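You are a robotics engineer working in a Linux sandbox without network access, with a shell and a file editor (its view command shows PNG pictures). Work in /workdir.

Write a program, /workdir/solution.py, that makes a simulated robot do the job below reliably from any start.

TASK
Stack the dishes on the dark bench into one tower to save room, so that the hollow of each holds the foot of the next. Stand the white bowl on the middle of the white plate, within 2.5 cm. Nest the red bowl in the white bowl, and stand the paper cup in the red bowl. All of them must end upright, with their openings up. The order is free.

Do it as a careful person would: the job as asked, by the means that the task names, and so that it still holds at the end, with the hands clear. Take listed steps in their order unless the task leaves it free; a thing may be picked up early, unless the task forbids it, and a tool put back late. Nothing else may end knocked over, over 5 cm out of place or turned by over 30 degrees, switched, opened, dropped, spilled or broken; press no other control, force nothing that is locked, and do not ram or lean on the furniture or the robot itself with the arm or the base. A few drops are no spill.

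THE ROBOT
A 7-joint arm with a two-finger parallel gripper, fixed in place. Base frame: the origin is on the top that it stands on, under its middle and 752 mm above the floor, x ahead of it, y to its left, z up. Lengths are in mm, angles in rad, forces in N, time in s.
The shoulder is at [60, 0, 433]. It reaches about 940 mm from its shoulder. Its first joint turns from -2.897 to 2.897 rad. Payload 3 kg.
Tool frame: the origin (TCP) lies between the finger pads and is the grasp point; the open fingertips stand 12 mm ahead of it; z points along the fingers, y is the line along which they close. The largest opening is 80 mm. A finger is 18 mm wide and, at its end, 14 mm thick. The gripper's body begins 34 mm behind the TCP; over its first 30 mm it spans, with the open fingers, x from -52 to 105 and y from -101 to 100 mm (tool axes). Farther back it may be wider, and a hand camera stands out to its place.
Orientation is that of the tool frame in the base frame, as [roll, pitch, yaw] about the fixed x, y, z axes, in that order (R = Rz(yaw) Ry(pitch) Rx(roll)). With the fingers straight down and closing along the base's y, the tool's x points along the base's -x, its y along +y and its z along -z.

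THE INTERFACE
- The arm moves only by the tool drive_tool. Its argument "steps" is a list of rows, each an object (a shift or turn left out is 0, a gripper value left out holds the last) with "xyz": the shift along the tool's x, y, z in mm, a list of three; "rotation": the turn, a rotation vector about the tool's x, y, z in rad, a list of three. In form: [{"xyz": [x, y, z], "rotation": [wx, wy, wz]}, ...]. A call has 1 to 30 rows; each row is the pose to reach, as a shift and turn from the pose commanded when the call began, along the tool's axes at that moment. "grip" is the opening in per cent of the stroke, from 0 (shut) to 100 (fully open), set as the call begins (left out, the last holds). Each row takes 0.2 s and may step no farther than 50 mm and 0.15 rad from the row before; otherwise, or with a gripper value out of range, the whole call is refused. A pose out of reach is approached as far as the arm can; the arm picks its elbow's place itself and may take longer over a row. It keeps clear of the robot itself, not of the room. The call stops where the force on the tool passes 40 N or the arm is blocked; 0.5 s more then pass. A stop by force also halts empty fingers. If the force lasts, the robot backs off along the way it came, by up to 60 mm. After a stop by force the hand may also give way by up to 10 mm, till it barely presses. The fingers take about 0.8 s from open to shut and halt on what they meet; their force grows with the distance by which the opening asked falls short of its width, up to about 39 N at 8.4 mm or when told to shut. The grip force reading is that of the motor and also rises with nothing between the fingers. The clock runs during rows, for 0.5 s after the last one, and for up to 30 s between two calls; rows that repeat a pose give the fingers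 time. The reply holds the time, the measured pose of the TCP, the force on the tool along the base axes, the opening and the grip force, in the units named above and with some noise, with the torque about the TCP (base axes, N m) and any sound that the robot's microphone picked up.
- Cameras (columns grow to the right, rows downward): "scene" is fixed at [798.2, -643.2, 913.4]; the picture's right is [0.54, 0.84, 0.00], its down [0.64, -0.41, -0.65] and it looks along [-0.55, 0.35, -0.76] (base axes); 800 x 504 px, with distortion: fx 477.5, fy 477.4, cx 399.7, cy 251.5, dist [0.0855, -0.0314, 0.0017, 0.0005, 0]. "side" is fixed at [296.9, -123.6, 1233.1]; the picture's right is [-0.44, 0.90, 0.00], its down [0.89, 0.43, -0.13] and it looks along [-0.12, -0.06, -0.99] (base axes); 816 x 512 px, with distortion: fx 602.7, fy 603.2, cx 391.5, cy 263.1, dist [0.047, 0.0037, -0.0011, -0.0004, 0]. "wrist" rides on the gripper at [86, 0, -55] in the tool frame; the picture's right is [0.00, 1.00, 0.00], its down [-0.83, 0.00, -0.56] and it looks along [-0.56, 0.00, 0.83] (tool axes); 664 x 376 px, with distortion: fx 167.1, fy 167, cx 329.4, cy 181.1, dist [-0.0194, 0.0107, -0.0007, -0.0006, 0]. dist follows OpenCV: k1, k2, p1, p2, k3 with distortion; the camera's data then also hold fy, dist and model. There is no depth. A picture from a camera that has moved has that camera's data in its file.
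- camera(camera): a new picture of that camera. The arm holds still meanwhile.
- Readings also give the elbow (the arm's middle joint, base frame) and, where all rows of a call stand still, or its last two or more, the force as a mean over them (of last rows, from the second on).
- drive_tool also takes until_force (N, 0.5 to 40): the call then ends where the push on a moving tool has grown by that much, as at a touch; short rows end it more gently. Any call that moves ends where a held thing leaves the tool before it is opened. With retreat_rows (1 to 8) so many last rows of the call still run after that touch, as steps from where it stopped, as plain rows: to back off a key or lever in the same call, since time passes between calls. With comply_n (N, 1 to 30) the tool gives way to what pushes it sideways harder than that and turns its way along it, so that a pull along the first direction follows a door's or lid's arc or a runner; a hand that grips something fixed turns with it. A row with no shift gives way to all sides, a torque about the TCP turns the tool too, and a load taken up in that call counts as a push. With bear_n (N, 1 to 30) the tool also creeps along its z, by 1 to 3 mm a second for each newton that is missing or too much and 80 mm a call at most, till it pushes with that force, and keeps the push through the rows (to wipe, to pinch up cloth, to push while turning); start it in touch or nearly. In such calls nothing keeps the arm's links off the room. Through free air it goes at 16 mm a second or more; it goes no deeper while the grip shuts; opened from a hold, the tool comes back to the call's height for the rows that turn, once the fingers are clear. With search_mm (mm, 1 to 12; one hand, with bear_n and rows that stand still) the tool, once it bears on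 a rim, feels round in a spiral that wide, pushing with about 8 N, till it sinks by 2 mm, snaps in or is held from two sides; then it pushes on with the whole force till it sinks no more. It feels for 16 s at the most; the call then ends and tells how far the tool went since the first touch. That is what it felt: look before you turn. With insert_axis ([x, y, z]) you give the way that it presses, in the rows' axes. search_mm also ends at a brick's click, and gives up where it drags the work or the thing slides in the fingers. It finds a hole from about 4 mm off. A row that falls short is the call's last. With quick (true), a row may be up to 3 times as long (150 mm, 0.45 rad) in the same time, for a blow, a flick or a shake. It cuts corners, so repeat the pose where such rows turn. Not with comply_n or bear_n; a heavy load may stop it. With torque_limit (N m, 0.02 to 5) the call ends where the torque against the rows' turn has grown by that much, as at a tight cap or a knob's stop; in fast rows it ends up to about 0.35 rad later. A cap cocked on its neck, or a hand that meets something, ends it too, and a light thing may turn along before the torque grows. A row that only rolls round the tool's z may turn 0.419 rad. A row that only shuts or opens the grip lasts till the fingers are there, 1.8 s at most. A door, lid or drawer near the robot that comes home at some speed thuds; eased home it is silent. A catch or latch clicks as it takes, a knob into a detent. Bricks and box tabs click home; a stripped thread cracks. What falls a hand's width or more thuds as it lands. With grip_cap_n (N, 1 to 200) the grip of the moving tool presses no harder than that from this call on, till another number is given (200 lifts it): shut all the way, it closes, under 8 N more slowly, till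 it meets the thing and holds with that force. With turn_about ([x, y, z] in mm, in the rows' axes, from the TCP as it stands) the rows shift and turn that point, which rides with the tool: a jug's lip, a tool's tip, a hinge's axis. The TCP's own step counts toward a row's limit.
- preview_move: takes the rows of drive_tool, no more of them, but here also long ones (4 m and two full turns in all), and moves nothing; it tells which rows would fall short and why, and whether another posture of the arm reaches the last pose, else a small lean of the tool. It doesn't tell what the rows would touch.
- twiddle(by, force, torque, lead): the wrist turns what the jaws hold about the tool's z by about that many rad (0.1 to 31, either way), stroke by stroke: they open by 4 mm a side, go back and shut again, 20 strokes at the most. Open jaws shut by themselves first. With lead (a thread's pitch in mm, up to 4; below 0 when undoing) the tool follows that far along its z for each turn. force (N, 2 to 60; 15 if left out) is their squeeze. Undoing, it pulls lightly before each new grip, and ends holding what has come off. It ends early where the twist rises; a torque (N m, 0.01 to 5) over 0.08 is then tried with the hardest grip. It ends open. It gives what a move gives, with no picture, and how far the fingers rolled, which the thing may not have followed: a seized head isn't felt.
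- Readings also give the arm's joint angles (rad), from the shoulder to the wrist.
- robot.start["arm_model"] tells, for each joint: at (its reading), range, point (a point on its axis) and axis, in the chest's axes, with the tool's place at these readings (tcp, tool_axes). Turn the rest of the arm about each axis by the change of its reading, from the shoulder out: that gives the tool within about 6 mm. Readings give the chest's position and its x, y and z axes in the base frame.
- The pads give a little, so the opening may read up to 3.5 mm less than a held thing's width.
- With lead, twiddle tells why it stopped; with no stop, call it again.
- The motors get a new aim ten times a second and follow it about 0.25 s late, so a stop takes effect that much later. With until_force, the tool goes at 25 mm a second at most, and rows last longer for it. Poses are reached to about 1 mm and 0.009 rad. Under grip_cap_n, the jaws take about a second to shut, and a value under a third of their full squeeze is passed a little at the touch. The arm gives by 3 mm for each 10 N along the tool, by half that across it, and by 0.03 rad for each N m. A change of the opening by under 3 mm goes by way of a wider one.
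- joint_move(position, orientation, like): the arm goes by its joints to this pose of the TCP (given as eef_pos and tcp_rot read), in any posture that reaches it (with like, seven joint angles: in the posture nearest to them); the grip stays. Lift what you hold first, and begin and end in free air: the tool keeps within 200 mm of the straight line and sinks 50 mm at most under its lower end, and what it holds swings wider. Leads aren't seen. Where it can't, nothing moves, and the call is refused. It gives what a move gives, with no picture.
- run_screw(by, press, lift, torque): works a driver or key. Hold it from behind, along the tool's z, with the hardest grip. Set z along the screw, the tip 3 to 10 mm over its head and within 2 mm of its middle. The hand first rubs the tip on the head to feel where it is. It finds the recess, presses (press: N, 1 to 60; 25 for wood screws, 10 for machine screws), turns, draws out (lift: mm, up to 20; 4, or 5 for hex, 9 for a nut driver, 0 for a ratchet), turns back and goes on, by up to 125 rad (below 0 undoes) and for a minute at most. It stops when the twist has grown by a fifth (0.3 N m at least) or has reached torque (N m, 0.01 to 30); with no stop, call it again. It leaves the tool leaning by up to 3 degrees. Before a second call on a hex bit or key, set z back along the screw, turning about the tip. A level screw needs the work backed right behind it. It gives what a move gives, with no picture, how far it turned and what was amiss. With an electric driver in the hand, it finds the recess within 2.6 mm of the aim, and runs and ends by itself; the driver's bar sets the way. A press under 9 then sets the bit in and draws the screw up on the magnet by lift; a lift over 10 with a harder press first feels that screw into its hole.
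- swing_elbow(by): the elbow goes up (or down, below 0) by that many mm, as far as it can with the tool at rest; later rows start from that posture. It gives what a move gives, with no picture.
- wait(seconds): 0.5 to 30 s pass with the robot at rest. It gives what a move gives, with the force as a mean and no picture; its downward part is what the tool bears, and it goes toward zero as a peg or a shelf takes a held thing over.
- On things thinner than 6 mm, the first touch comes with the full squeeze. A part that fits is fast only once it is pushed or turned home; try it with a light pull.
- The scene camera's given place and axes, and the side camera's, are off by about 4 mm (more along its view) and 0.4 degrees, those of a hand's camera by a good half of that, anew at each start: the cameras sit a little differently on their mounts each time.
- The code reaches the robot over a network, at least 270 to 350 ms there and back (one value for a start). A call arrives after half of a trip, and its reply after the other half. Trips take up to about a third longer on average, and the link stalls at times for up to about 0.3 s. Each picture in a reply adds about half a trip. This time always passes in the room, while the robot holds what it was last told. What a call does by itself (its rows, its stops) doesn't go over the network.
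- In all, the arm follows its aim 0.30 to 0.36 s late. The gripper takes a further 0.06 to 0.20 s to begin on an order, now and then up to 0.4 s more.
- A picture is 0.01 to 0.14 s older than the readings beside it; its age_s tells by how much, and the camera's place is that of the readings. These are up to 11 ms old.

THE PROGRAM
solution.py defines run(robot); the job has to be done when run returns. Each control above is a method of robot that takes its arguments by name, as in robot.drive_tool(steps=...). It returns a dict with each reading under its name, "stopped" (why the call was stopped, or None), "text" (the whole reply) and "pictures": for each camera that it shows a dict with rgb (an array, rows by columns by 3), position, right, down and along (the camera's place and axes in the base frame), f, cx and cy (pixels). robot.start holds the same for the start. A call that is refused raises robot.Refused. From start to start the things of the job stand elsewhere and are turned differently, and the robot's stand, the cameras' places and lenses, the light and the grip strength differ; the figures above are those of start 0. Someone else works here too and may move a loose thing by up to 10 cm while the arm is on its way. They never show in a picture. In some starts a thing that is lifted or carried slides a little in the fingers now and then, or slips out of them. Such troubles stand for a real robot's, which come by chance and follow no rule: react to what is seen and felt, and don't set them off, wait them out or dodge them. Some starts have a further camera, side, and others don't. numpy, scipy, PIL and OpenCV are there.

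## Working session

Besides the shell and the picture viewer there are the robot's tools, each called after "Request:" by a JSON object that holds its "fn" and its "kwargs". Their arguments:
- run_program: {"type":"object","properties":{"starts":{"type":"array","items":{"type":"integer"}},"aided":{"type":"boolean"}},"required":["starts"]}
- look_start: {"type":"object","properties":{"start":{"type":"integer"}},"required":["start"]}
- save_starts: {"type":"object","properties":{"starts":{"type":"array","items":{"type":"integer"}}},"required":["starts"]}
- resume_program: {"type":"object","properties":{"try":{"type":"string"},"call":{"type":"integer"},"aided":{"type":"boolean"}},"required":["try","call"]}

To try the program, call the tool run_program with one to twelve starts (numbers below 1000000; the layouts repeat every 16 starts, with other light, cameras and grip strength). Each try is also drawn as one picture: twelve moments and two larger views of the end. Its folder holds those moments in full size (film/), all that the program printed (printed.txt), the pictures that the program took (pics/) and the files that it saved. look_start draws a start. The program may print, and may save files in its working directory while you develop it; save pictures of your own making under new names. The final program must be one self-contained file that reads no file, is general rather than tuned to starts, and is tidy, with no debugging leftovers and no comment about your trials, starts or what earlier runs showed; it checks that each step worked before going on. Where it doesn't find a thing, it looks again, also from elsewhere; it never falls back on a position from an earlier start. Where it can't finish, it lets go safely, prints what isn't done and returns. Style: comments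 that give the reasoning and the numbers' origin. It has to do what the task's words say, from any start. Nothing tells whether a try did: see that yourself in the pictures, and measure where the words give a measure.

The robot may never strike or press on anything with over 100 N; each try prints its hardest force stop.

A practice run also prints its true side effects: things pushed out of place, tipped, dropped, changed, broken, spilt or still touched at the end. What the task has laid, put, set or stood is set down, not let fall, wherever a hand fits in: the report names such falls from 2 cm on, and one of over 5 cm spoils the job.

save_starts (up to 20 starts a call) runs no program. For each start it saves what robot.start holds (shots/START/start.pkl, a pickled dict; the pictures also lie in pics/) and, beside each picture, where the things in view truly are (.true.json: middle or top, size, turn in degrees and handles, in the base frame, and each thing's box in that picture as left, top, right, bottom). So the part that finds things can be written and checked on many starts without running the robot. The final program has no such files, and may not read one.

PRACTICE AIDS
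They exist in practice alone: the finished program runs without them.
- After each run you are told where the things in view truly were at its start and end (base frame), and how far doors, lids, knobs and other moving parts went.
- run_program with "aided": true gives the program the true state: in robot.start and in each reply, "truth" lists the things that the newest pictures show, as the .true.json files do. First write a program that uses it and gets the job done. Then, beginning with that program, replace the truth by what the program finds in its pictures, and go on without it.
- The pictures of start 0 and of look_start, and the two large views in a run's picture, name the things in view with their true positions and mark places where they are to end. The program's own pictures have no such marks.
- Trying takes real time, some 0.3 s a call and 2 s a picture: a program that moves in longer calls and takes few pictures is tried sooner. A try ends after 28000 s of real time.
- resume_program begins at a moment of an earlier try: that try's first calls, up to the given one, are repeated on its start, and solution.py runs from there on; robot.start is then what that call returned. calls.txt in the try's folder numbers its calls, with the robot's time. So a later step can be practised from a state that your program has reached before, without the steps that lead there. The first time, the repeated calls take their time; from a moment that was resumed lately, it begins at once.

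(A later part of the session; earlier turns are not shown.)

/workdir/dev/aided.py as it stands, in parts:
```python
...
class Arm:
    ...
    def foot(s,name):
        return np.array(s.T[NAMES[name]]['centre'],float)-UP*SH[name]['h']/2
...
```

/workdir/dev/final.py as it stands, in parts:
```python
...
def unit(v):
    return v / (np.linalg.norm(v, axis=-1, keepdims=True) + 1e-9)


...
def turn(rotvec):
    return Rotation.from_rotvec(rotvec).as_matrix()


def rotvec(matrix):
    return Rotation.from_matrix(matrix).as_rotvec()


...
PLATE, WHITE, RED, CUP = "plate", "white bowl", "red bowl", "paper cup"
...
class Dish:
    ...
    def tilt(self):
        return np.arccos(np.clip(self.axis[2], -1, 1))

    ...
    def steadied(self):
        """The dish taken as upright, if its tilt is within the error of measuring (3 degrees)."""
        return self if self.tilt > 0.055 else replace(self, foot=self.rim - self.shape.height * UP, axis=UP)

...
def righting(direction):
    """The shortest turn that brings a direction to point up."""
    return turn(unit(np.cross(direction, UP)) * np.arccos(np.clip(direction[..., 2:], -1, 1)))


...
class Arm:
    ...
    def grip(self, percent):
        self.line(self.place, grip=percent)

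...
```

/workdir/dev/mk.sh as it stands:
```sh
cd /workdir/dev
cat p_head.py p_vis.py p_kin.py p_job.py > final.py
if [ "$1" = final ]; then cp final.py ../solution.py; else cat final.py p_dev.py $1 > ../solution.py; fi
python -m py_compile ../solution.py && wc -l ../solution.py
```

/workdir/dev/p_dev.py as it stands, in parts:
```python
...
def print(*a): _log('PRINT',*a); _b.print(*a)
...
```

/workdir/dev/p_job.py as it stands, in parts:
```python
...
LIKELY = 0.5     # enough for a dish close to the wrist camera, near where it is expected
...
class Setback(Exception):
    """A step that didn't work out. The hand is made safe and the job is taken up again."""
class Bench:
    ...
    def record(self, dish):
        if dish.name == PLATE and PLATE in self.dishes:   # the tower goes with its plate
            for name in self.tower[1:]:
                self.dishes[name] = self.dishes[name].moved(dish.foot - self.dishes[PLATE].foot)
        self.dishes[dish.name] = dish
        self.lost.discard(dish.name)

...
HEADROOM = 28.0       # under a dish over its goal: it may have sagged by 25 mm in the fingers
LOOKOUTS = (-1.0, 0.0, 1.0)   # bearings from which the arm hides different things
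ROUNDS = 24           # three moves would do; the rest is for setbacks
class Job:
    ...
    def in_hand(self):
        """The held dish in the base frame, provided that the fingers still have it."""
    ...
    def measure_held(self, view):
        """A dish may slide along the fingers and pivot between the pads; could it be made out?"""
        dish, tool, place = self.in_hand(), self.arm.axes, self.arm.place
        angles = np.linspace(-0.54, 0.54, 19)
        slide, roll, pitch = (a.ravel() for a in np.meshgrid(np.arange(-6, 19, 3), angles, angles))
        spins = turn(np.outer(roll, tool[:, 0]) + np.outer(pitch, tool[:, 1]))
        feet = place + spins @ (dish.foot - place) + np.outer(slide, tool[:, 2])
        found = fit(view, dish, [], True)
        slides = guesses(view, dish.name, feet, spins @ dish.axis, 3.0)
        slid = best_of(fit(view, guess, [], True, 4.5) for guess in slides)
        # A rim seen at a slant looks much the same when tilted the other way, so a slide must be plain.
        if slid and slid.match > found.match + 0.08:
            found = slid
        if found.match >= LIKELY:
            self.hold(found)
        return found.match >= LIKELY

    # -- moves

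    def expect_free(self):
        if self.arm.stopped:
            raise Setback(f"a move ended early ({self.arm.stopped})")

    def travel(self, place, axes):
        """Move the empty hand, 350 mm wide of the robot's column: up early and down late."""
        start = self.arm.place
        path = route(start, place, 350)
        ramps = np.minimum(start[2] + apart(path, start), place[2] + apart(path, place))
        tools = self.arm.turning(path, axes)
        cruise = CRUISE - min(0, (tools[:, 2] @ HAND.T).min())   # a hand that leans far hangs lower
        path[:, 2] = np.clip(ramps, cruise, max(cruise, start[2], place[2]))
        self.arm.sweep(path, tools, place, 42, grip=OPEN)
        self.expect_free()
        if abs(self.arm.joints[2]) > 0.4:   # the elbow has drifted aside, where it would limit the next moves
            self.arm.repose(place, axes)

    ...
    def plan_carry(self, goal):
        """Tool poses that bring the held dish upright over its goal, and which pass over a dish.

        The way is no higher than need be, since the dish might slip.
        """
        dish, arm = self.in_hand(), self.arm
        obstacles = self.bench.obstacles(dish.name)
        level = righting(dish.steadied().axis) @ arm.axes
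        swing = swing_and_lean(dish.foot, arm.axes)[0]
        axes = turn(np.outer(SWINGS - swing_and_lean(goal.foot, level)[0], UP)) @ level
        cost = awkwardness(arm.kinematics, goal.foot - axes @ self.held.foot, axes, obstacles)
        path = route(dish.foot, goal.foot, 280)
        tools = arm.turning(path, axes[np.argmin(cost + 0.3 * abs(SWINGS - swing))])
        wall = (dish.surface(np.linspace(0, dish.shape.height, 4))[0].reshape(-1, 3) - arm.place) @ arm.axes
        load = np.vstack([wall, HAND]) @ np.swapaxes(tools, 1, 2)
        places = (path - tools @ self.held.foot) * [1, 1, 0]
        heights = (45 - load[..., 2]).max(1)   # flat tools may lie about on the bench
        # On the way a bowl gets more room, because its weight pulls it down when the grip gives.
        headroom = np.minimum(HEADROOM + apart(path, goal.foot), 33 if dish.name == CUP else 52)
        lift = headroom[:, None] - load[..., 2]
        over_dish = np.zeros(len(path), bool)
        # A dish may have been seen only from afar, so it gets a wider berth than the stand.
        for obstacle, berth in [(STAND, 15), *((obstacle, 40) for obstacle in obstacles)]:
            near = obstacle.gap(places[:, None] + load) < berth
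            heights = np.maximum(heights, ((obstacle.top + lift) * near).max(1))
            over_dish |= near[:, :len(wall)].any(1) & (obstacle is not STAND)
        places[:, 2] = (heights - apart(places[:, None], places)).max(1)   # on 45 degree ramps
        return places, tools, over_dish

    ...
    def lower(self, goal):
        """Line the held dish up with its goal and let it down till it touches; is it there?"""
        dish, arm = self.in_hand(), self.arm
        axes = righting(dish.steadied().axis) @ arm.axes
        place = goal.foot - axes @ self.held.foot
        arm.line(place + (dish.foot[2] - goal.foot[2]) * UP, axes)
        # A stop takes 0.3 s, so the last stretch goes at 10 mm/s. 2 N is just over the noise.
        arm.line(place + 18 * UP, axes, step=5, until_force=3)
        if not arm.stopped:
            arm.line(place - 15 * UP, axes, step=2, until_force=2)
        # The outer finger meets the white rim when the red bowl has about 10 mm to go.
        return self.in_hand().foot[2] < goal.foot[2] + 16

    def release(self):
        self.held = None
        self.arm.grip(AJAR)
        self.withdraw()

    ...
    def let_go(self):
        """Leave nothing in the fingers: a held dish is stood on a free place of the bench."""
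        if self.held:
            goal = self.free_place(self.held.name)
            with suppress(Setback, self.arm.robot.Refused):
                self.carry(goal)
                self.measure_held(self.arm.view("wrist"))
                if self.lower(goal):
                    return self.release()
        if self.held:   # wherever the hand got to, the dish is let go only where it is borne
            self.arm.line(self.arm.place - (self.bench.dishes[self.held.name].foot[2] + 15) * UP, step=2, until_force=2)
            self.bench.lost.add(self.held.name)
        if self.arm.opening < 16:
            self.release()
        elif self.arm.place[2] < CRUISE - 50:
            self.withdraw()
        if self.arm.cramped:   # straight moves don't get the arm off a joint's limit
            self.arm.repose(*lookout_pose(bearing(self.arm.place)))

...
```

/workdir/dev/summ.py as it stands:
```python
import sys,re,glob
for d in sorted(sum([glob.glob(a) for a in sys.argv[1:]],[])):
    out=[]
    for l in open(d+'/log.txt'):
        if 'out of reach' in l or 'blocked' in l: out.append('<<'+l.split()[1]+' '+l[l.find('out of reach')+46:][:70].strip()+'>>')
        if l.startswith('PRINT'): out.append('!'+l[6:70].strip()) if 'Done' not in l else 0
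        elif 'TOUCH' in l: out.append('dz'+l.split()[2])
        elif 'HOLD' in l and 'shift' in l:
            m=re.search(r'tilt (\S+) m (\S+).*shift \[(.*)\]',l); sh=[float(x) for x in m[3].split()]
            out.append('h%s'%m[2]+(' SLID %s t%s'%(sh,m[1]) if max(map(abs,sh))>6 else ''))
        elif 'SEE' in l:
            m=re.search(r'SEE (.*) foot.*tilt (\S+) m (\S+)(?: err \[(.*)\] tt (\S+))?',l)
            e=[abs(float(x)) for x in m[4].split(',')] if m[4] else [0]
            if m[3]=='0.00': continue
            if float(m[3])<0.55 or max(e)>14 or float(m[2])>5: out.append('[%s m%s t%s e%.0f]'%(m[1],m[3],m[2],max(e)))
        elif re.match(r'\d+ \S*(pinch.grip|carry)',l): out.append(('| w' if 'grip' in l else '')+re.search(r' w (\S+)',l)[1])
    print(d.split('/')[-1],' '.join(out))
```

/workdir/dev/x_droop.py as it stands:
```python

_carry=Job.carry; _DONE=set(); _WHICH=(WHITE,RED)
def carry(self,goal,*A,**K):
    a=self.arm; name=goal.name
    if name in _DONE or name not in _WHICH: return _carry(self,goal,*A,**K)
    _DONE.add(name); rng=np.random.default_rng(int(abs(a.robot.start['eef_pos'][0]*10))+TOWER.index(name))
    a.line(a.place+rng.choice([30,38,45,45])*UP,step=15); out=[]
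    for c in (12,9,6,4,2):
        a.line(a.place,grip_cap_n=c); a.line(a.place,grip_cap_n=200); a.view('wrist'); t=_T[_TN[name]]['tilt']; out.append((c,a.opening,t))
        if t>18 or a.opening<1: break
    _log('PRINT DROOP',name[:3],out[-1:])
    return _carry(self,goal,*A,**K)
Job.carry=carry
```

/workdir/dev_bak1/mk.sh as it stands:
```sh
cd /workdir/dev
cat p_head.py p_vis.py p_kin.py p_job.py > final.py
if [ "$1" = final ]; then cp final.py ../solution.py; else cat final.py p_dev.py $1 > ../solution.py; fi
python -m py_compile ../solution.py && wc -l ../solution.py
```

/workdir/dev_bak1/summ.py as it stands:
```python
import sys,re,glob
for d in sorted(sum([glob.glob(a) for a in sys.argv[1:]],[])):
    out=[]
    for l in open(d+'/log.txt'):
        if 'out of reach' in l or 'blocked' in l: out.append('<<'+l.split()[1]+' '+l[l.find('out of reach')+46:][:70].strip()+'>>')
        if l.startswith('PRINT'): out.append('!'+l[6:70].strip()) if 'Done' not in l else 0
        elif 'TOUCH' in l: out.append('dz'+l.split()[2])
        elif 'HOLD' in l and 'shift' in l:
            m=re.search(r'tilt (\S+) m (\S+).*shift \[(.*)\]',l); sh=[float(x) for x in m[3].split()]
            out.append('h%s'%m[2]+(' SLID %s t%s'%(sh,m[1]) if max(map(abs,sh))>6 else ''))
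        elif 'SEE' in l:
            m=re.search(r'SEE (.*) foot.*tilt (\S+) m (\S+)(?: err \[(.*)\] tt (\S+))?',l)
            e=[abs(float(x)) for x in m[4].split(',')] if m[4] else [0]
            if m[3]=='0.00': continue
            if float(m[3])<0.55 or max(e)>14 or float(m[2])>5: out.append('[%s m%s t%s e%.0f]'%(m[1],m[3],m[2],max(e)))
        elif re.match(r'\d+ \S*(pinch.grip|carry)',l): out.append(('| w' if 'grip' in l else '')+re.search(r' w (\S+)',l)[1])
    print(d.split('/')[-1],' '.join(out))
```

```bash
cd /workdir && python dev/summ.py 'runs/042_*' | sed -E 's/( [0-9]+\.[0-9]){2,}/ /g' | cut -c1-600; cat > dev/maxf.py <<'EOF'
import sys,glob,re
for d in sorted(sum([glob.glob(a) for a in sys.argv[1:]],[])):
    out=[]
    for l in open(d+'/log.txt'):
        m=re.match(r'(\d+) (\S+) \S+ \[(.*?)\] F \[(.*?)\]',l)
        if m:
            F=[float(x) for x in m[4].split(',')]
            if sum(x*x for x in F)**.5>7: out.append('%s %s z%s F%s'%(m[1],m[2],m[3].split(',')[2],F))
    if out: print(d.split('/')[-1],out[:6])
EOF
python dev/maxf.py 'runs/042_*' 'runs/03[0356]_*'; grep -v best runs/042_start2/log.txt | grep -B14 -A12 "can't be made" | sed 's/ T \[[^]]*\]//' | cut -c1-170
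```

```text
042_start18 | w10.1  !DROOP whi [(9, 15.4, 30)] 15.4 h0.92 SLID [-1.8, 40.9, 12.8] t30.4 15.4 h0.74 [plate m0.51 t0.0 e2] dz-0.9 | w11.6  !DROOP red [(6, 14.4, 19)] 14.4 h0.85 SLID [-1.5, -27.3, 10.0] t19.3 14.4 h0.77 <<advance.lower.lower : row 7 (row 7: joint 6 at its end (1 is at the shoulder); short by 7.>> dz48.9 14.4 h0.78 14.4 h0.83 <<advance.lower.lower : row 6 (row 6: joint 6 at its end (1 is at the shoulder); short by 5.>> dz47.0 14.4 h0.80 14.4 h0.80 <<advance.lower.lower : row 6 (row 6: joint 6 at its end (1 is at the shoulder); short by 5.>> dz47.0 14.4 h0.77 14.4 h0.81 <<advance.
042_start2 | w9.6  !DROOP whi [(4, 11.8, 25)] 11.8 h0.91 SLID [1.2, -32.7, 8.0] t26.0 11.7 !Setback: the white bowl can't be made out in the fingers. 11.7 | w11.7 11.3 h0.91 dz2.3 | w10.7 10.7 h0.82 10.7 h0.81 dz2.5 | w9.5  !DROOP red [(12, 12.8, 21)] 12.7 h0.83 SLID [-0.2, -24.5, 11.8] t20.8 12.4 h0.78 dz17.8 12.4 h0.75 12.3 h0.77 dz18.8 12.3 h0.76 12.3 h0.77 dz18.3 12.3 h0.78 12.3 h0.76 dz18.5 !Setback: the red bowl doesn't go down into its place. 12.3 h0.80 11.4 h0.80 SLID [0.0, 8.3, -4.1] t8.5 dz-5.2 | w10.0 9.9 h0.82 9.9 h0.83 dz1.1 | w4.0 4.0 h0.87 dz-1.1
042_start5 | w11.0  !DROOP whi [(6, 14.5, 25)] 14.3 h0.89 SLID [1.9, -34.4, 11.1] t23.7 14.3 h0.71 dz-1.3 | w10.1  !DROOP red [(9, 13.4, 24)] 13.3 h0.84 SLID [3.6, -36.4, 9.5] t24.2 13.3 h0.77 dz14.7 | w4.1 4.1 h0.79 SLID [0.3, -7.0, 1.5] t1.8 dz-2.6
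042_start8 | w11.5  !DROOP whi [(9, 14.5, 23)] 14.5 h0.85 SLID [2.1, -29.7, 12.1] t22.9 14.5 h0.80 dz1.2 | w11.1  !DROOP red [(6, 14.2, 25)] 14.2 h0.90 SLID [-0.3, 33.7, 11.4] t24.7 14.2 h0.74 <<advance.lower.lower : row 6 (row 6: joint 6 at its end (1 is at the shoulder); short by 4.>> dz49.2 14.1 h0.73 14.1 h0.73 <<advance.lower.lower : row 7 (row 7: joint 6 at its end (1 is at the shoulder); short by 7.>> dz43.8 14.1 h0.75 14.1 h0.74 <<advance.lower.lower : row 9 (row 9: joint 6 at its end (1 is at the shoulder); short by 8.>> <<advance.lower.lower : row 6 (row 6: joint 6 at its end (1 is a
15 advance.carry 29.3 [373.9, 159.2, 96.2] F [0.01, 0.14, -3.13] w 11.5 43.8 [0.35, 0.4, 0.1, 2.62, 0.23, 0.4, -1.36]  
16 PIC wrist
17 advance.carry 31.8 [373.8, 158.8, 96.6] F [-0.32, -0.2, -3.02] w 15.0 7.1 [0.34, 0.4, 0.1, 2.63, 0.24, 0.4, -1.37]  
18 advance.carry 33.7 [373.9, 158.7, 95.8] F [0.17, 0.24, -2.9] w 11.9 43.9 [0.34, 0.4, 0.1, 2.62, 0.24, 0.4, -1.37]  
19 PIC wrist
20 advance.carry 36.1 [373.7, 158.8, 96.0] F [-0.04, 0.05, -3.59] w 13.8 5.6 [0.34, 0.4, 0.1, 2.63, 0.24, 0.39, -1.37]  
21 advance.carry 38.0 [373.7, 158.7, 96.2] F [0.05, -0.1, -3.15] w 11.8 43.8 [0.34, 0.4, 0.1, 2.63, 0.23, 0.39, -1.37]  
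22 PIC wrist
PRINT DROOP whi [(4, 11.8, 25)]
23 advance.carry.carry 40.8 [397.5, 242.0, 96.8] F [0.3, -0.3, -3.3] w 11.8 43.1 [0.46, 0.48, 0.13, 2.44, 0.15, 0.5, -1.27]  
24 PIC wrist
   HOLD white bowl foot [356.8, 235.3, 28.5] tilt 26.0 m 0.91 err [-1.0, 0.1, 2.0] tt 26 shift [  1.2 -32.7   8. ]
25 advance.carry.carry 53.4 [472.1, 449.3, 99.1] F [0.7, 0.7, -3.5] w 11.7 43.8 [0.52, 1.05, 0.22, 1.35, 0.3, 1.35, -0.99]  
26 PIC wrist
PRINT Setback: the white bowl can't be made out in the fingers.
27 let_go.carry.carry 56.1 [470.6, 449.8, 123.2] F [0.1, 0.6, -3.1] w 11.7 43.6 [0.52, 1.0, 0.22, 1.39, 0.3, 1.37, -0.98]  
28 PIC wrist
29 let_go.carry.carry.grip 58.2 [470.5, 449.8, 123.0] F [-0.14, -0.01, -3.61] w 11.7 43.6 [0.52, 1.0, 0.22, 1.39, 0.3, 1.37, -0.98]  
30 let_go.carry.carry 73.1 [366.7, 133.6, 89.7] F [0.0, 0.0, -3.4] w 11.3 40.0 [0.16, 0.54, 0.07, 2.42, 0.49, 0.9, -1.39]  
31 PIC wrist
   HOLD white bowl foot [304.8, 157.1, 45.7] tilt 1.3 m 0.91 err [-1.0, 1.3, 1.7] tt 1 shift [ 0.2 -1.5 -0. ]
32 let_go.lower.lower 75.2 [367.5, 134.5, 89.7] F [0.7, 0.1, -2.4] w 11.3 40.7 [0.16, 0.54, 0.07, 2.42, 0.49, 0.9, -1.39]  
33 let_go.lower.lower 77.4 [364.6, 133.6, 62.3] F [0.2, 0.1, -3.7] w 11.3 41.0 [0.15, 0.62, 0.08, 2.39, 0.51, 0.84, -1.41]  
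34 let_go.lower.lower 80.4 [366.5, 135.1, 46.5] F [0.3, 0.1, -4.1] w 11.3 40.9 [0.15, 0.67, 0.09, 2.36, 0.5, 0.82, -1.42] stopped in row 11: the force on the tool changed
   TOUCH dz 2.3 True
35 let_go.release.grip 82.0 [366.5, 135.1, 46.6] F [0.34, -0.2, -0.72] w 24.2 0.1 [0.15, 0.67, 0.09, 2.36, 0.5, 0.82, -1.42]  
36 let_go.release.withdraw 83.8 [394.2, 123.1, 79.9] F [0.0, 0.6, -0.1] w 24.2 0.1 [0.14, 0.6, 0.06, 2.33, 0.45, 0.92, -1.39]  
```

```bash
cd /workdir && python - <<'EOF'
def sub(path, old, new):
    s=open(path).read()
    assert s.count(old)==1,(path,old,s.count(old))
    open(path,'w').write(s.replace(old,new))
J='dev/p_job.py'
sub(J,"""LOOKOUTS = (-1.0, 0.0, 1.0)""","""MOST_LEAN = 0.52      # with a bowl on the bench, the hand's body then stays 30 mm up, over the plate's rim
LOOKOUTS = (-1.0, 0.0, 1.0)""")
sub(J,"""        return found.match >= LIKELY

    # -- moves
""","""        return found.match >= LIKELY

    def levelled(self, goal):
        \"\"\"Tool axes that hold the dish upright.

        A bowl that has swung too far for that needs a new grip. It may only go to the bench,
        where it rights itself from what is left of its tilt.
        \"\"\"
        dish = self.in_hand()
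        axes = righting(dish.steadied().axis) @ self.arm.axes
        back = rotvec(righting(-axes[:, 2]))
        excess = np.linalg.norm(back) - MOST_LEAN
        if dish.name == CUP or excess < 0:
            return axes
        if goal.foot[2] > 0:
            raise Setback(f"the {dish.name} has swung round in the fingers")
        return turn(unit(back) * excess) @ axes

    # -- moves
""")
sub(J,"""        level = righting(dish.steadied().axis) @ arm.axes
        swing""","""        level = self.levelled(goal)
        swing""")
sub(J,"""        axes = righting(dish.steadied().axis) @ arm.axes
        place = goal.foot""","""        axes = self.levelled(goal)
        place = goal.foot""")
sub(J,"""                if self.lower(goal):
                    return self.release()
""","""                if self.lower(goal):
                    self.bench.record(goal)
                    return self.release()
""")
EOF
python -c "
import numpy as np
for l in (0.3,0.52,0.6,0.82): print(l, 50-101*np.sin(l)+34*np.cos(l))"; sh dev/mk.sh x_droop.py
```

```text
0.3 52.63389975747531
0.52 29.320958186822683
0.6 21.032521094030493
0.82 -0.6502077546376128
1219 ../solution.py
```

Request:
{"fn": "run_program", "kwargs": {"starts": [0,2,3,5,7,8,10,11,12,13,14,18], "aided": true}}

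```text
start 0: the program ran to its end; ended at 253 s after 110 calls; force stops 0; side effects: none; picture: runs/043_start0/film.png
truly, at the start (base frame, mm): basting bowl middle [277.0, 105.0, 34.0], turned 10.0 degrees; serving plate middle [101.0, -313.0, 13.0], turned -40.0 degrees; dip bowl middle [296.0, -630.0, 34.0], turned -141.0 degrees; paper cup middle [97.0, -630.0, 56.0], turned -72.0 degrees
truly, at the end (base frame, mm): basting bowl middle [100.0, -313.0, 39.0], turned -75.0 degrees; serving plate middle [101.0, -313.0, 13.0], turned -40.0 degrees; dip bowl middle [100.0, -310.0, 64.0], turned -175.0 degrees; paper cup middle [99.0, -311.0, 94.0], turned -63.0 degrees
truly, parts that move: yellow lighter trigger slides from 0 (shut) to 9 (open) mm: -0 at the start, -0 to -0 on the way, -0 at the end
Setback: the white bowl has swung round in the fingers.
Setback: the red bowl has swung round in the fingers.
Done: plate, white bowl, red bowl and paper cup stand in one tower.

start 2: the program ran to its end; ended at 202 s after 102 calls; force stops 0; side effects: none; picture: runs/043_start2/film.png
truly, at the start (base frame, mm): basting bowl middle [306.0, 157.0, 34.0], turned 9.0 degrees; serving plate middle [399.0, 448.0, 13.0], turned 122.0 degrees; dip bowl middle [649.0, 662.0, 34.0], turned -60.0 degrees; paper cup middle [705.0, 378.0, 56.0], turned 162.0 degrees; lifting hook middle [311.0, -280.0, 7.0], turned -139.0 degrees
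truly, at the end (base frame, mm): basting bowl middle [397.0, 446.0, 39.0], turned 44.0 degrees; serving plate middle [399.0, 448.0, 13.0], turned 122.0 degrees; dip bowl middle [397.0, 447.0, 64.0], turned -79.0 degrees; paper cup middle [396.0, 445.0, 94.0], turned -175.0 degrees
truly, parts that move: yellow lighter trigger slides from 0 (shut) to 9 (open) mm: -0 at the start, -0 to -0 on the way, -0 at the end
Setback: the white bowl has swung round in the fingers.
Done: plate, white bowl, red bowl and paper cup stand in one tower.

start 3: the program ran to its end; ended at 274 s after 109 calls; force stops 0; side effects: none; picture: runs/043_start3/film.png
truly, at the start (base frame, mm): basting bowl middle [371.0, 280.0, 34.0], turned 30.0 degrees; serving plate middle [325.0, -198.0, 13.0], turned -169.0 degrees; dip bowl middle [391.0, -463.0, 34.0], turned -27.0 degrees; paper cup middle [37.0, -354.0, 56.0], turned -129.0 degrees
truly, at the end (base frame, mm): basting bowl middle [324.0, -199.0, 39.0], turned -42.0 degrees; serving plate middle [325.0, -198.0, 13.0], turned -169.0 degrees; dip bowl middle [325.0, -197.0, 64.0], turned 0.0 degrees; paper cup middle [323.0, -196.0, 94.0], turned -63.0 degrees
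truly, parts that move: yellow lighter trigger slides from 0 (shut) to 9 (open) mm: -0 at the start, -0 to -0 on the way, -0 at the end
Setback: the white bowl has swung round in the fingers.
Setback: the red bowl has swung round in the fingers.
Done: plate, white bowl, red bowl and paper cup stand in one tower.

start 5: the program ran to its end; ended at 254 s after 107 calls; force stops 0; side effects: none; picture: runs/043_start5/film.png
truly, at the start (base frame, mm): basting bowl middle [57.0, 363.0, 34.0], turned 118.0 degrees; serving plate middle [318.0, 78.0, 13.0], turned -24.0 degrees; dip bowl middle [434.0, -307.0, 34.0], turned -42.0 degrees; paper cup middle [168.0, -306.0, 56.0], turned -20.0 degrees
truly, at the end (base frame, mm): basting bowl middle [320.0, 77.0, 39.0], turned 55.0 degrees; serving plate middle [318.0, 78.0, 13.0], turned -24.0 degrees; dip bowl middle [321.0, 77.0, 64.0], turned 12.0 degrees; paper cup middle [322.0, 76.0, 94.0], turned 66.0 degrees
truly, parts that move: yellow lighter trigger slides from 0 (shut) to 9 (open) mm: -0 at the start, -0 to -0 on the way, -0 at the end
Setback: the white bowl has swung round in the fingers.
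Setback: the red bowl has swung round in the fingers.
Done: plate, white bowl, red bowl and paper cup stand in one tower.

start 7: the program ran to its end; ended at 200 s after 95 calls; force stops 0; side effects: none; picture: runs/043_start7/film.png
truly, at the start (base frame, mm): basting bowl middle [189.0, -243.0, 34.0], turned -165.0 degrees; serving plate middle [530.0, -344.0, 13.0], turned -46.0 degrees; dip bowl middle [724.0, -571.0, 34.0], turned 1.0 degrees; paper cup middle [236.0, -593.0, 56.0], turned -79.0 degrees
truly, at the end (base frame, mm): basting bowl middle [531.0, -343.0, 39.0], turned -137.0 degrees; serving plate middle [530.0, -344.0, 13.0], turned -46.0 degrees; dip bowl middle [533.0, -344.0, 64.0], turned -2.0 degrees; paper cup middle [532.0, -345.0, 94.0], turned -45.0 degrees
truly, parts that move: yellow lighter trigger slides from 0 (shut) to 9 (open) mm: -0 at the start, -0 to -0 on the way, -0 at the end
Setback: the red bowl has swung round in the fingers.
Done: plate, white bowl, red bowl and paper cup stand in one tower.

start 8: the program ran to its end; ended at 226 s after 103 calls; force stops 0; side effects: none; picture: runs/043_start8/film.png
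truly, at the start (base frame, mm): basting bowl middle [333.0, 105.0, 34.0], turned 130.0 degrees; serving plate middle [624.0, 100.0, 13.0], turned -1.0 degrees; dip bowl middle [927.0, 166.0, 34.0], turned -110.0 degrees; paper cup middle [846.0, -110.0, 56.0], turned -43.0 degrees; lifting hook middle [122.0, -318.0, 7.0], turned 176.0 degrees
truly, at the end (base frame, mm): basting bowl middle [622.0, 97.0, 39.0], turned 129.0 degrees; serving plate middle [624.0, 100.0, 13.0], turned -1.0 degrees; dip bowl middle [625.0, 97.0, 64.0], turned -132.0 degrees; paper cup middle [623.0, 96.0, 94.0], turned -26.0 degrees
truly, parts that move: yellow lighter trigger slides from 0 (shut) to 9 (open) mm: -0 at the start, -0 to -0 on the way, -0 at the end
Setback: the white bowl has swung round in the fingers.
Setback: the red bowl has swung round in the fingers.
Done: plate, white bowl, red bowl and paper cup stand in one tower.

start 10: the program ran to its end; ended at 235 s after 102 calls; force stops 0; side effects: none; picture: runs/043_start10/film.png
truly, at the start (base frame, mm): basting bowl middle [283.0, 317.0, 34.0], turned -141.0 degrees; serving plate middle [266.0, -31.0, 13.0], turned -101.0 degrees; dip bowl middle [391.0, -302.0, 34.0], turned 73.0 degrees; paper cup middle [121.0, -272.0, 56.0], turned 26.0 degrees
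truly, at the end (base frame, mm): basting bowl middle [264.0, -31.0, 39.0], turned 149.0 degrees; serving plate middle [266.0, -31.0, 13.0], turned -101.0 degrees; dip bowl middle [262.0, -32.0, 64.0], turned 111.0 degrees; paper cup middle [260.0, -31.0, 94.0], turned 99.0 degrees
truly, parts that move: yellow lighter trigger slides from 0 (shut) to 9 (open) mm: -0 at the start, -0 to -0 on the way, -0 at the end
Setback: the white bowl has swung round in the fingers.
Setback: the red bowl has swung round in the fingers.
Done: plate, white bowl, red bowl and paper cup stand in one tower.

start 11: the program ran to its end; ended at 222 s after 100 calls; force stops 0; side effects: none; picture: runs/043_start11/film.png
truly, at the start (base frame, mm): basting bowl middle [876.0, 212.0, 34.0], turned 54.0 degrees; serving plate middle [432.0, 222.0, 13.0], turned 87.0 degrees; dip bowl middle [372.0, -40.0, 34.0], turned 15.0 degrees; paper cup middle [293.0, 462.0, 56.0], turned 176.0 degrees
truly, at the end (base frame, mm): basting bowl middle [432.0, 221.0, 39.0], turned 119.0 degrees; serving plate middle [432.0, 222.0, 13.0], turned 87.0 degrees; dip bowl middle [433.0, 224.0, 64.0], turned -13.0 degrees; paper cup middle [433.0, 223.0, 94.0], turned 145.0 degrees
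truly, parts that move: yellow lighter trigger slides from 0 (shut) to 9 (open) mm: -0 at the start, -0 to -0 on the way, -0 at the end
Setback: the white bowl has swung round in the fingers.
Setback: the red bowl has swung round in the fingers.
Done: plate, white bowl, red bowl and paper cup stand in one tower.

start 12: the program ran to its end; ended at 242 s after 103 calls; force stops 0; side effects: none; picture: runs/043_start12/film.png
truly, at the start (base frame, mm): basting bowl middle [258.0, 540.0, 34.0], turned -73.0 degrees; serving plate middle [315.0, 181.0, 13.0], turned -12.0 degrees; dip bowl middle [424.0, -89.0, 34.0], turned -39.0 degrees; paper cup middle [191.0, -185.0, 56.0], turned 19.0 degrees
truly, at the end (base frame, mm): basting bowl middle [316.0, 183.0, 39.0], turned -109.0 degrees; serving plate middle [315.0, 181.0, 13.0], turned -12.0 degrees; dip bowl middle [314.0, 180.0, 64.0], turned 10.0 degrees; paper cup middle [311.0, 179.0, 94.0], turned 113.0 degrees
Setback: the white bowl has swung round in the fingers.
Setback: the red bowl has swung round in the fingers.
Done: plate, white bowl, red bowl and paper cup stand in one tower.

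start 13: the program ran to its end; ended at 215 s after 87 calls; force stops 0; side effects: none; picture: runs/043_start13/film.png
truly, at the start (base frame, mm): basting bowl middle [18.0, -481.0, 34.0], turned 176.0 degrees; serving plate middle [224.0, -241.0, 13.0], turned -81.0 degrees; dip bowl middle [53.0, 312.0, 34.0], turned 38.0 degrees; paper cup middle [363.0, 129.0, 56.0], turned -76.0 degrees
truly, at the end (base frame, mm): basting bowl middle [224.0, -240.0, 39.0], turned -149.0 degrees; serving plate middle [224.0, -241.0, 13.0], turned -81.0 degrees; dip bowl middle [224.0, -239.0, 64.0], turned -111.0 degrees; paper cup middle [223.0, -241.0, 94.0], turned -153.0 degrees; lifting hook middle [418.0, -578.0, 7.0], turned -94.0 degrees
truly, parts that move: yellow lighter trigger slides from 0 (shut) to 9 (open) mm: -0 at the start, -0 to -0 on the way, -0 at the end
Setback: the white bowl has swung round in the fingers.
Done: plate, white bowl, red bowl and paper cup stand in one tower.

start 14: the program ran to its end; ended at 221 s after 105 calls; force stops 0; side effects: none; picture: runs/043_start14/film.png
truly, at the start (base frame, mm): basting bowl middle [400.0, 49.0, 34.0], turned -74.0 degrees; serving plate middle [535.0, 295.0, 13.0], turned 53.0 degrees; dip bowl middle [683.0, 609.0, 34.0], turned 46.0 degrees; paper cup middle [750.0, 119.0, 56.0], turned -148.0 degrees; lifting hook middle [382.0, -280.0, 7.0], turned -139.0 degrees
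truly, at the end (base frame, mm): basting bowl middle [535.0, 294.0, 39.0], turned -60.0 degrees; serving plate middle [535.0, 295.0, 13.0], turned 53.0 degrees; dip bowl middle [539.0, 294.0, 64.0], turned 22.0 degrees; paper cup middle [538.0, 292.0, 94.0], turned -129.0 degrees
truly, parts that move: yellow lighter trigger slides from 0 (shut) to 9 (open) mm: -0 at the start, -0 to -0 on the way, -0 at the end
Setback: the white bowl has swung round in the fingers.
Setback: the red bowl has swung round in the fingers.
Done: plate, white bowl, red bowl and paper cup stand in one tower.

start 18: the program ran to its end; ended at 225 s after 106 calls; force stops 0; side effects: none; picture: runs/043_start18/film.png
truly, at the start (base frame, mm): basting bowl middle [306.0, 157.0, 34.0], turned 9.0 degrees; serving plate middle [399.0, 448.0, 13.0], turned 122.0 degrees; dip bowl middle [649.0, 662.0, 34.0], turned -60.0 degrees; paper cup middle [705.0, 378.0, 56.0], turned 162.0 degrees
truly, at the end (base frame, mm): basting bowl middle [401.0, 451.0, 39.0], turned 21.0 degrees; serving plate middle [399.0, 448.0, 13.0], turned 122.0 degrees; dip bowl middle [402.0, 452.0, 64.0], turned -25.0 degrees; paper cup middle [401.0, 451.0, 94.0], turned 180.0 degrees
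truly, parts that move: yellow lighter trigger slides from 0 (shut) to 9 (open) mm: -0 at the start, -0 to -0 on the way, -0 at the end
Setback: the white bowl has swung round in the fingers.
Setback: the red bowl has swung round in the fingers.
Done: plate, white bowl, red bowl and paper cup stand in one tower.
```

```bash
cd /workdir && python dev/summ.py 'runs/043_*' | sed -E 's/ [0-9]+\.[0-9] / /g; s/ h0\.[6-9][0-9]//g; s/SLID \[[^]]*\]//g; s/Setback: the (white|red) bowl has swung round in the fingers./SWUNG/g; s/\[[a-z ]* m0\.[89][0-9] t0.0 e[0-9]*\]//g' | cut -c1-420; python dev/maxf.py 'runs/043_*'
```

```text
043_start0 | w11.7 12.0 14.9 !DROOP whi [(9, 14.5, 26)]  t19.1 !SWUNG dz5.6 | w11.8 dz2.7 | w10.2 11.2 14.2 !DROOP red [(9, 13.7, 25)]  t20.7 !SWUNG  t15.8 dz11.0 | w10.0 dz9.0 | w4.0 dz-0.2
043_start10 | w11.9 14.6 !DROOP whi [(12, 14.5, 19)]  t18.7 !SWUNG dz-6.0 | w10.1 dz2.3 | w11.4 14.4 !DROOP red [(12, 14.3, 21)]  t20.7 !SWUNG dz6.2 | w11.7 dz7.3 | w4.5 dz-1.1
043_start11 | w11.5 14.4 !DROOP whi [(12, 14.1, 19)]  t18.3 !SWUNG dz0.3 | w10.2 dz0.7 | w11.1 13.5 14.5 !DROOP red [(9, 14.5, 25)]  t25.7 !SWUNG dz-8.5 | w10.5 dz7.1 | w3.5 dz0.3
043_start12 | w11.3 13.7 !DROOP whi [(12, 14.0, 19)]  t19.7 !SWUNG dz-8.3 | w11.9 dz0.7 | w10.2 12.5 14.4 !DROOP red [(9, 13.9, 26)]  t26.0 !SWUNG dz4.1 | w11.5 dz8.1 | w4.6 dz-1.5
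043_start13 | w10.0 12.1 14.0 !DROOP whi [(9, 13.2, 23)]  t30.9 !SWUNG dz-0.7 | w11.3 dz0.5 | w11.1 11.6 15.0 !DROOP red [(9, 14.6, 24)] dz8.1 | w4.1 dz-2.6
043_start14 | w11.4 13.1 14.5 !DROOP whi [(9, 14.0, 19)]  t28.6 !SWUNG  t27.3  t11.2 dz-8.2 | w9.8 dz0.7 | w10.9 13.7 !DROOP red [(12, 13.3, 19)]  t19.4 !SWUNG dz-7.4 | w9.7 dz6.9 | w3.1 dz-2.4
043_start18 | w10.2 10.7 13.1 16.0 !DROOP whi [(6, 14.9, 20)]  t19.9 !SWUNG dz-9.6 | w9.9 dz-0.2 | w11.8 14.0 14.2 !DROOP red [(9, 14.0, 19)]  t18.8 !SWUNG dz3.9 | w11.9 dz5.5 | w4.6 dz-0.5
043_start2 | w9.8 10.7 15.0 14.1 !DROOP whi [(6, 12.4, 26)]  t27.1 !SWUNG dz6.5 | w11.0 dz1.6 | w10.0 10.1 12.8 15.7 16.0 16.5 !DROOP red [(2, 9.1, 1)] dz-0.6 | w4.5 dz-0.9
043_start3     | w11.4 11.9 15.6 !DROOP whi [(9, 14.9, 31)]  t30.9 !SWUNG dz11.9 | w10.5 dz2.2 | w10.5 11.1 13.1 14.2 !DROOP red [(6, 13.6, 25)]  t24.6 !SWUNG  t3.5 dz-4.7 | w11.5 dz7.1 | w3.6  t5.4 dz-1.4
043_start5 | w11.5 15.1 !DROOP whi [(12, 14.4, 21)]  t20.5 !SWUNG dz-10.8 | w10.3 dz0.5 | w11.1 14.4 !DROOP red [(12, 14.4, 21)]  t20.6 !SWUNG dz-8.0 | w11.2 dz5.7 | w4.4  t1.5 dz-2.5
043_start7 | w10.1 10.8 12.7 15.4 15.6 15.6 !DROOP whi [(2, 9.8, 1)] dz0.0 | w11.3 11.7 14.9 !DROOP red [(9, 14.7, 23)]  t23.7 !SWUNG dz-12.0 | w10.6 dz8.0 | w4.2 dz-1.5
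043_start8 | w11.2 11.9 14.6 !DROOP whi [(9, 14.5, 23)]  t23.0 !SWUNG dz3.1 | w11.2 dz2.4 | w11.1 12.1 15.3 !DROOP red [(9, 14.7, 26)]  t26.2 !SWUNG dz2.1 | w11.7 dz9.4 | w2.8 dz-1.7
```

```bash
cd /workdir && mkdir -p dev_bak4 && cp dev/p_*.py dev_bak4/ && sh dev/mk.sh
```

```text
1206 ../solution.py
```

Request:
{"fn": "run_program", "kwargs": {"starts": [412,413,414,415,416,417,418,419,420,421,422,423], "aided": true}}

```text
start 412: the program ran to its end; ended at 131 s after 54 calls; force stops 0; side effects: none; picture: runs/044_start412/film.png
truly, at the start (base frame, mm): basting bowl middle [258.0, 540.0, 34.0], turned -73.0 degrees; serving plate middle [315.0, 181.0, 13.0], turned -12.0 degrees; dip bowl middle [424.0, -89.0, 34.0], turned -39.0 degrees; paper cup middle [191.0, -185.0, 56.0], turned 19.0 degrees
truly, at the end (base frame, mm): basting bowl middle [314.0, 182.0, 39.0], turned -108.0 degrees; serving plate middle [315.0, 181.0, 13.0], turned -12.0 degrees; dip bowl middle [313.0, 181.0, 64.0], turned 12.0 degrees; paper cup middle [315.0, 179.0, 94.0], turned 112.0 degrees
truly, parts that move: yellow lighter trigger slides from 0 (shut) to 9 (open) mm: -0 at the start, -0 to -0 on the way, -0 at the end
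Done: plate, white bowl, red bowl and paper cup stand in one tower.

start 413: the program ran to its end; ended at 158 s after 57 calls; force stops 0; side effects: none; picture: runs/044_start413/film.png
truly, at the start (base frame, mm): basting bowl middle [18.0, -481.0, 34.0], turned 176.0 degrees; serving plate middle [224.0, -241.0, 13.0], turned -81.0 degrees; dip bowl middle [53.0, 312.0, 34.0], turned 38.0 degrees; paper cup middle [363.0, 129.0, 56.0], turned -76.0 degrees
truly, at the end (base frame, mm): basting bowl middle [225.0, -240.0, 39.0], turned -143.0 degrees; serving plate middle [224.0, -241.0, 13.0], turned -81.0 degrees; dip bowl middle [225.0, -238.0, 64.0], turned -108.0 degrees; paper cup middle [225.0, -238.0, 94.0], turned -155.0 degrees; lifting hook middle [418.0, -578.0, 7.0], turned -94.0 degrees
truly, parts that move: yellow lighter trigger slides from 0 (shut) to 9 (open) mm: -0 at the start, -0 to -0 on the way, -0 at the end
Done: plate, white bowl, red bowl and paper cup stand in one tower.

start 414: the program ran to its end; ended at 129 s after 54 calls; force stops 0; side effects: none; picture: runs/044_start414/film.png
truly, at the start (base frame, mm): basting bowl middle [400.0, 49.0, 34.0], turned -74.0 degrees; serving plate middle [535.0, 295.0, 13.0], turned 53.0 degrees; dip bowl middle [683.0, 609.0, 34.0], turned 46.0 degrees; paper cup middle [750.0, 119.0, 56.0], turned -148.0 degrees; lifting hook middle [382.0, -280.0, 7.0], turned -139.0 degrees
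truly, at the end (base frame, mm): basting bowl middle [535.0, 294.0, 39.0], turned -51.0 degrees; serving plate middle [535.0, 295.0, 13.0], turned 53.0 degrees; dip bowl middle [538.0, 294.0, 64.0], turned 21.0 degrees; paper cup middle [537.0, 291.0, 94.0], turned -125.0 degrees
truly, parts that move: yellow lighter trigger slides from 0 (shut) to 9 (open) mm: -0 at the start, -0 to -0 on the way, -0 at the end
Done: plate, white bowl, red bowl and paper cup stand in one tower.

start 415: the program ran to its end; ended at 147 s after 56 calls; force stops 0; side effects: none; picture: runs/044_start415/film.png
truly, at the start (base frame, mm): basting bowl middle [189.0, -406.0, 34.0], turned 114.0 degrees; serving plate middle [358.0, -83.0, 13.0], turned -28.0 degrees; dip bowl middle [102.0, 372.0, 34.0], turned -23.0 degrees; paper cup middle [396.0, 194.0, 56.0], turned -166.0 degrees
truly, at the end (base frame, mm): basting bowl middle [357.0, -85.0, 39.0], turned 166.0 degrees; serving plate middle [358.0, -83.0, 13.0], turned -28.0 degrees; dip bowl middle [356.0, -84.0, 64.0], turned -124.0 degrees; paper cup middle [357.0, -83.0, 94.0], turned 146.0 degrees
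truly, parts that move: yellow lighter trigger slides from 0 (shut) to 9 (open) mm: -0 at the start, -0 to -0 on the way, -0 at the end
Done: plate, white bowl, red bowl and paper cup stand in one tower.

start 416: the program ran to its end; ended at 143 s after 56 calls; force stops 0; side effects: none; picture: runs/044_start416/film.png
truly, at the start (base frame, mm): basting bowl middle [277.0, 105.0, 34.0], turned 10.0 degrees; serving plate middle [101.0, -313.0, 13.0], turned -40.0 degrees; dip bowl middle [296.0, -630.0, 34.0], turned -141.0 degrees; paper cup middle [97.0, -630.0, 56.0], turned -72.0 degrees
truly, at the end (base frame, mm): basting bowl middle [102.0, -313.0, 39.0], turned -94.0 degrees; serving plate middle [101.0, -313.0, 13.0], turned -40.0 degrees; dip bowl middle [100.0, -313.0, 64.0], turned -174.0 degrees; paper cup middle [98.0, -314.0, 94.0], turned -69.0 degrees
truly, parts that move: yellow lighter trigger slides from 0 (shut) to 9 (open) mm: -0 at the start, -0 to -0 on the way, -0 at the end
Done: plate, white bowl, red bowl and paper cup stand in one tower.

start 417: the program ran to its end; ended at 135 s after 55 calls; force stops 0; side effects: none; picture: runs/044_start417/film.png
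truly, at the start (base frame, mm): basting bowl middle [180.0, 360.0, 34.0], turned -53.0 degrees; serving plate middle [440.0, 34.0, 13.0], turned 139.0 degrees; dip bowl middle [569.0, -202.0, 34.0], turned -64.0 degrees; paper cup middle [334.0, -145.0, 56.0], turned -140.0 degrees
truly, at the end (base frame, mm): basting bowl middle [440.0, 31.0, 39.0], turned -120.0 degrees; serving plate middle [440.0, 34.0, 13.0], turned 139.0 degrees; dip bowl middle [440.0, 28.0, 64.0], turned -34.0 degrees; paper cup middle [439.0, 27.0, 94.0], turned -107.0 degrees
truly, parts that move: yellow lighter trigger slides from 0 (shut) to 9 (open) mm: -0 at the start, -0 to -0 on the way, -0 at the end
Done: plate, white bowl, red bowl and paper cup stand in one tower.

start 418: the program ran to its end; ended at 172 s after 75 calls; force stops 0; side effects: none; picture: runs/044_start418/film.png
truly, at the start (base frame, mm): basting bowl middle [306.0, 157.0, 34.0], turned 9.0 degrees; serving plate middle [399.0, 448.0, 13.0], turned 122.0 degrees; dip bowl middle [649.0, 662.0, 34.0], turned -60.0 degrees; paper cup middle [705.0, 378.0, 56.0], turned 162.0 degrees
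truly, at the end (base frame, mm): basting bowl middle [398.0, 451.0, 39.0], turned 47.0 degrees; serving plate middle [399.0, 448.0, 13.0], turned 122.0 degrees; dip bowl middle [399.0, 453.0, 64.0], turned -81.0 degrees; paper cup middle [399.0, 453.0, 94.0], turned 174.0 degrees
truly, parts that move: yellow lighter trigger slides from 0 (shut) to 9 (open) mm: -0 at the start, -0 to -0 on the way, -0 at the end
Setback: the white bowl has swung round in the fingers.
Done: plate, white bowl, red bowl and paper cup stand in one tower.

start 419: the program ran to its end; ended at 181 s after 80 calls; force stops 0; side effects: none; picture: runs/044_start419/film.png
truly, at the start (base frame, mm): basting bowl middle [371.0, 280.0, 34.0], turned 30.0 degrees; serving plate middle [325.0, -198.0, 13.0], turned -169.0 degrees; dip bowl middle [391.0, -463.0, 34.0], turned -27.0 degrees; paper cup middle [37.0, -354.0, 56.0], turned -129.0 degrees
truly, at the end (base frame, mm): basting bowl middle [326.0, -199.0, 39.0], turned -69.0 degrees; serving plate middle [325.0, -198.0, 13.0], turned -169.0 degrees; dip bowl middle [326.0, -196.0, 64.0], turned -3.0 degrees; paper cup middle [327.0, -194.0, 94.0], turned -67.0 degrees
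truly, parts that move: yellow lighter trigger slides from 0 (shut) to 9 (open) mm: -0 at the start, -0 to -0 on the way, -0 at the end
Setback: the white bowl has swung round in the fingers.
Done: plate, white bowl, red bowl and paper cup stand in one tower.

start 420: the program ran to its end; ended at 139 s after 56 calls; force stops 0; side effects: none; picture: runs/044_start420/film.png
truly, at the start (base frame, mm): basting bowl middle [59.0, 511.0, 34.0], turned -94.0 degrees; serving plate middle [336.0, 195.0, 13.0], turned -1.0 degrees; dip bowl middle [625.0, -49.0, 34.0], turned -161.0 degrees; paper cup middle [390.0, -177.0, 56.0], turned 31.0 degrees
truly, at the end (base frame, mm): basting bowl middle [337.0, 196.0, 39.0], turned -139.0 degrees; serving plate middle [336.0, 195.0, 13.0], turned -1.0 degrees; dip bowl middle [337.0, 199.0, 64.0], turned -114.0 degrees; paper cup middle [336.0, 200.0, 94.0], turned 100.0 degrees
truly, parts that move: yellow lighter trigger slides from 0 (shut) to 9 (open) mm: -0 at the start, -0 to -0 on the way, -0 at the end
Done: plate, white bowl, red bowl and paper cup stand in one tower.

start 421: the program ran to its end; ended at 169 s after 70 calls; force stops 0; side effects: none; picture: runs/044_start421/film.png
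truly, at the start (base frame, mm): basting bowl middle [57.0, 363.0, 34.0], turned 118.0 degrees; serving plate middle [318.0, 78.0, 13.0], turned -24.0 degrees; dip bowl middle [434.0, -307.0, 34.0], turned -42.0 degrees; paper cup middle [168.0, -306.0, 56.0], turned -20.0 degrees
truly, at the end (base frame, mm): basting bowl middle [317.0, 80.0, 39.0], turned -44.0 degrees; serving plate middle [318.0, 78.0, 13.0], turned -24.0 degrees; dip bowl middle [317.0, 80.0, 64.0], turned 18.0 degrees; paper cup middle [317.0, 76.0, 94.0], turned 72.0 degrees
truly, parts that move: yellow lighter trigger slides from 0 (shut) to 9 (open) mm: -0 at the start, -0 to -0 on the way, -0 at the end
Setback: the white bowl slipped out of the fingers.
Done: plate, white bowl, red bowl and paper cup stand in one tower.

start 422: the program ran to its end; ended at 146 s after 58 calls; force stops 0; side effects: none; picture: runs/044_start422/film.png
truly, at the start (base frame, mm): basting bowl middle [641.0, 341.0, 34.0], turned -25.0 degrees; serving plate middle [511.0, 106.0, 13.0], turned 63.0 degrees; dip bowl middle [208.0, -249.0, 34.0], turned -148.0 degrees; paper cup middle [293.0, 304.0, 56.0], turned -8.0 degrees
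truly, at the end (base frame, mm): basting bowl middle [513.0, 107.0, 39.0], turned -44.0 degrees; serving plate middle [511.0, 106.0, 13.0], turned 63.0 degrees; dip bowl middle [514.0, 108.0, 64.0], turned -89.0 degrees; paper cup middle [515.0, 108.0, 94.0], turned -49.0 degrees
Done: plate, white bowl, red bowl and paper cup stand in one tower.

start 423: the program ran to its end; ended at 137 s after 58 calls; force stops 0; side effects: none; picture: runs/044_start423/film.png
truly, at the start (base frame, mm): basting bowl middle [189.0, -242.0, 34.0], turned -165.0 degrees; serving plate middle [530.0, -343.0, 13.0], turned -46.0 degrees; dip bowl middle [724.0, -571.0, 34.0], turned 1.0 degrees; paper cup middle [236.0, -592.0, 56.0], turned -79.0 degrees
truly, at the end (base frame, mm): basting bowl middle [532.0, -342.0, 39.0], turned -138.0 degrees; serving plate middle [530.0, -343.0, 13.0], turned -46.0 degrees; dip bowl middle [532.0, -341.0, 64.0], turned 8.0 degrees; paper cup middle [531.0, -343.0, 94.0], turned -36.0 degrees
truly, parts that move: yellow lighter trigger slides from 0 (shut) to 9 (open) mm: -0 at the start, -0 to -0 on the way, -0 at the end
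Done: plate, white bowl, red bowl and paper cup stand in one tower.
```

```bash
cd /workdir && cat > dev/short.sh <<'EOF'
python dev/summ.py "$@" | sed -E 's/ [0-9]+\.[0-9] / /g; s/ h0\.[6-9][0-9]//g; s/SLID \[[^]]*\]/SLID/g; s/Setback: //g; s/\[[a-z ]* m0\.[89][0-9] t0.0 e[0-9]*\]//g; s/\| w[0-9.]*/|/g' | cut -c1-420; python dev/maxf.py "$@"
EOF
sh dev/short.sh 'runs/044_*'
```

```text
044_start412 | dz-0.1 | dz6.7 | dz-1.9
044_start413 | dz0.6 | dz6.7 | dz-3.0
044_start414   | dz0.5 | dz8.9 | dz-2.6
044_start415 | dz-0.0 | dz5.9 | dz-2.3
044_start416 | dz1.3 | dz10.2 | dz-1.0
044_start417 | dz0.4 | dz7.5 | dz-0.6
044_start418 | SLID t26.8 !the white bowl has swung round in the fingers. dz-15.1 | SLID t0.3 dz-0.7 | dz6.5 | dz-0.3
044_start419  | SLID t29.9 !the white bowl has swung round in the fingers. dz10.4 | dz1.0 | dz6.7 | dz-0.7
044_start420 | dz1.2 | dz9.2 | dz-0.0
044_start421 | !the white bowl slipped out of the fingers. | dz2.1 | dz8.1 | dz-2.0
044_start422  | dz1.0 | dz5.7 | dz-2.3
044_start423 | dz0.4 | dz7.9 | dz-2.0
```

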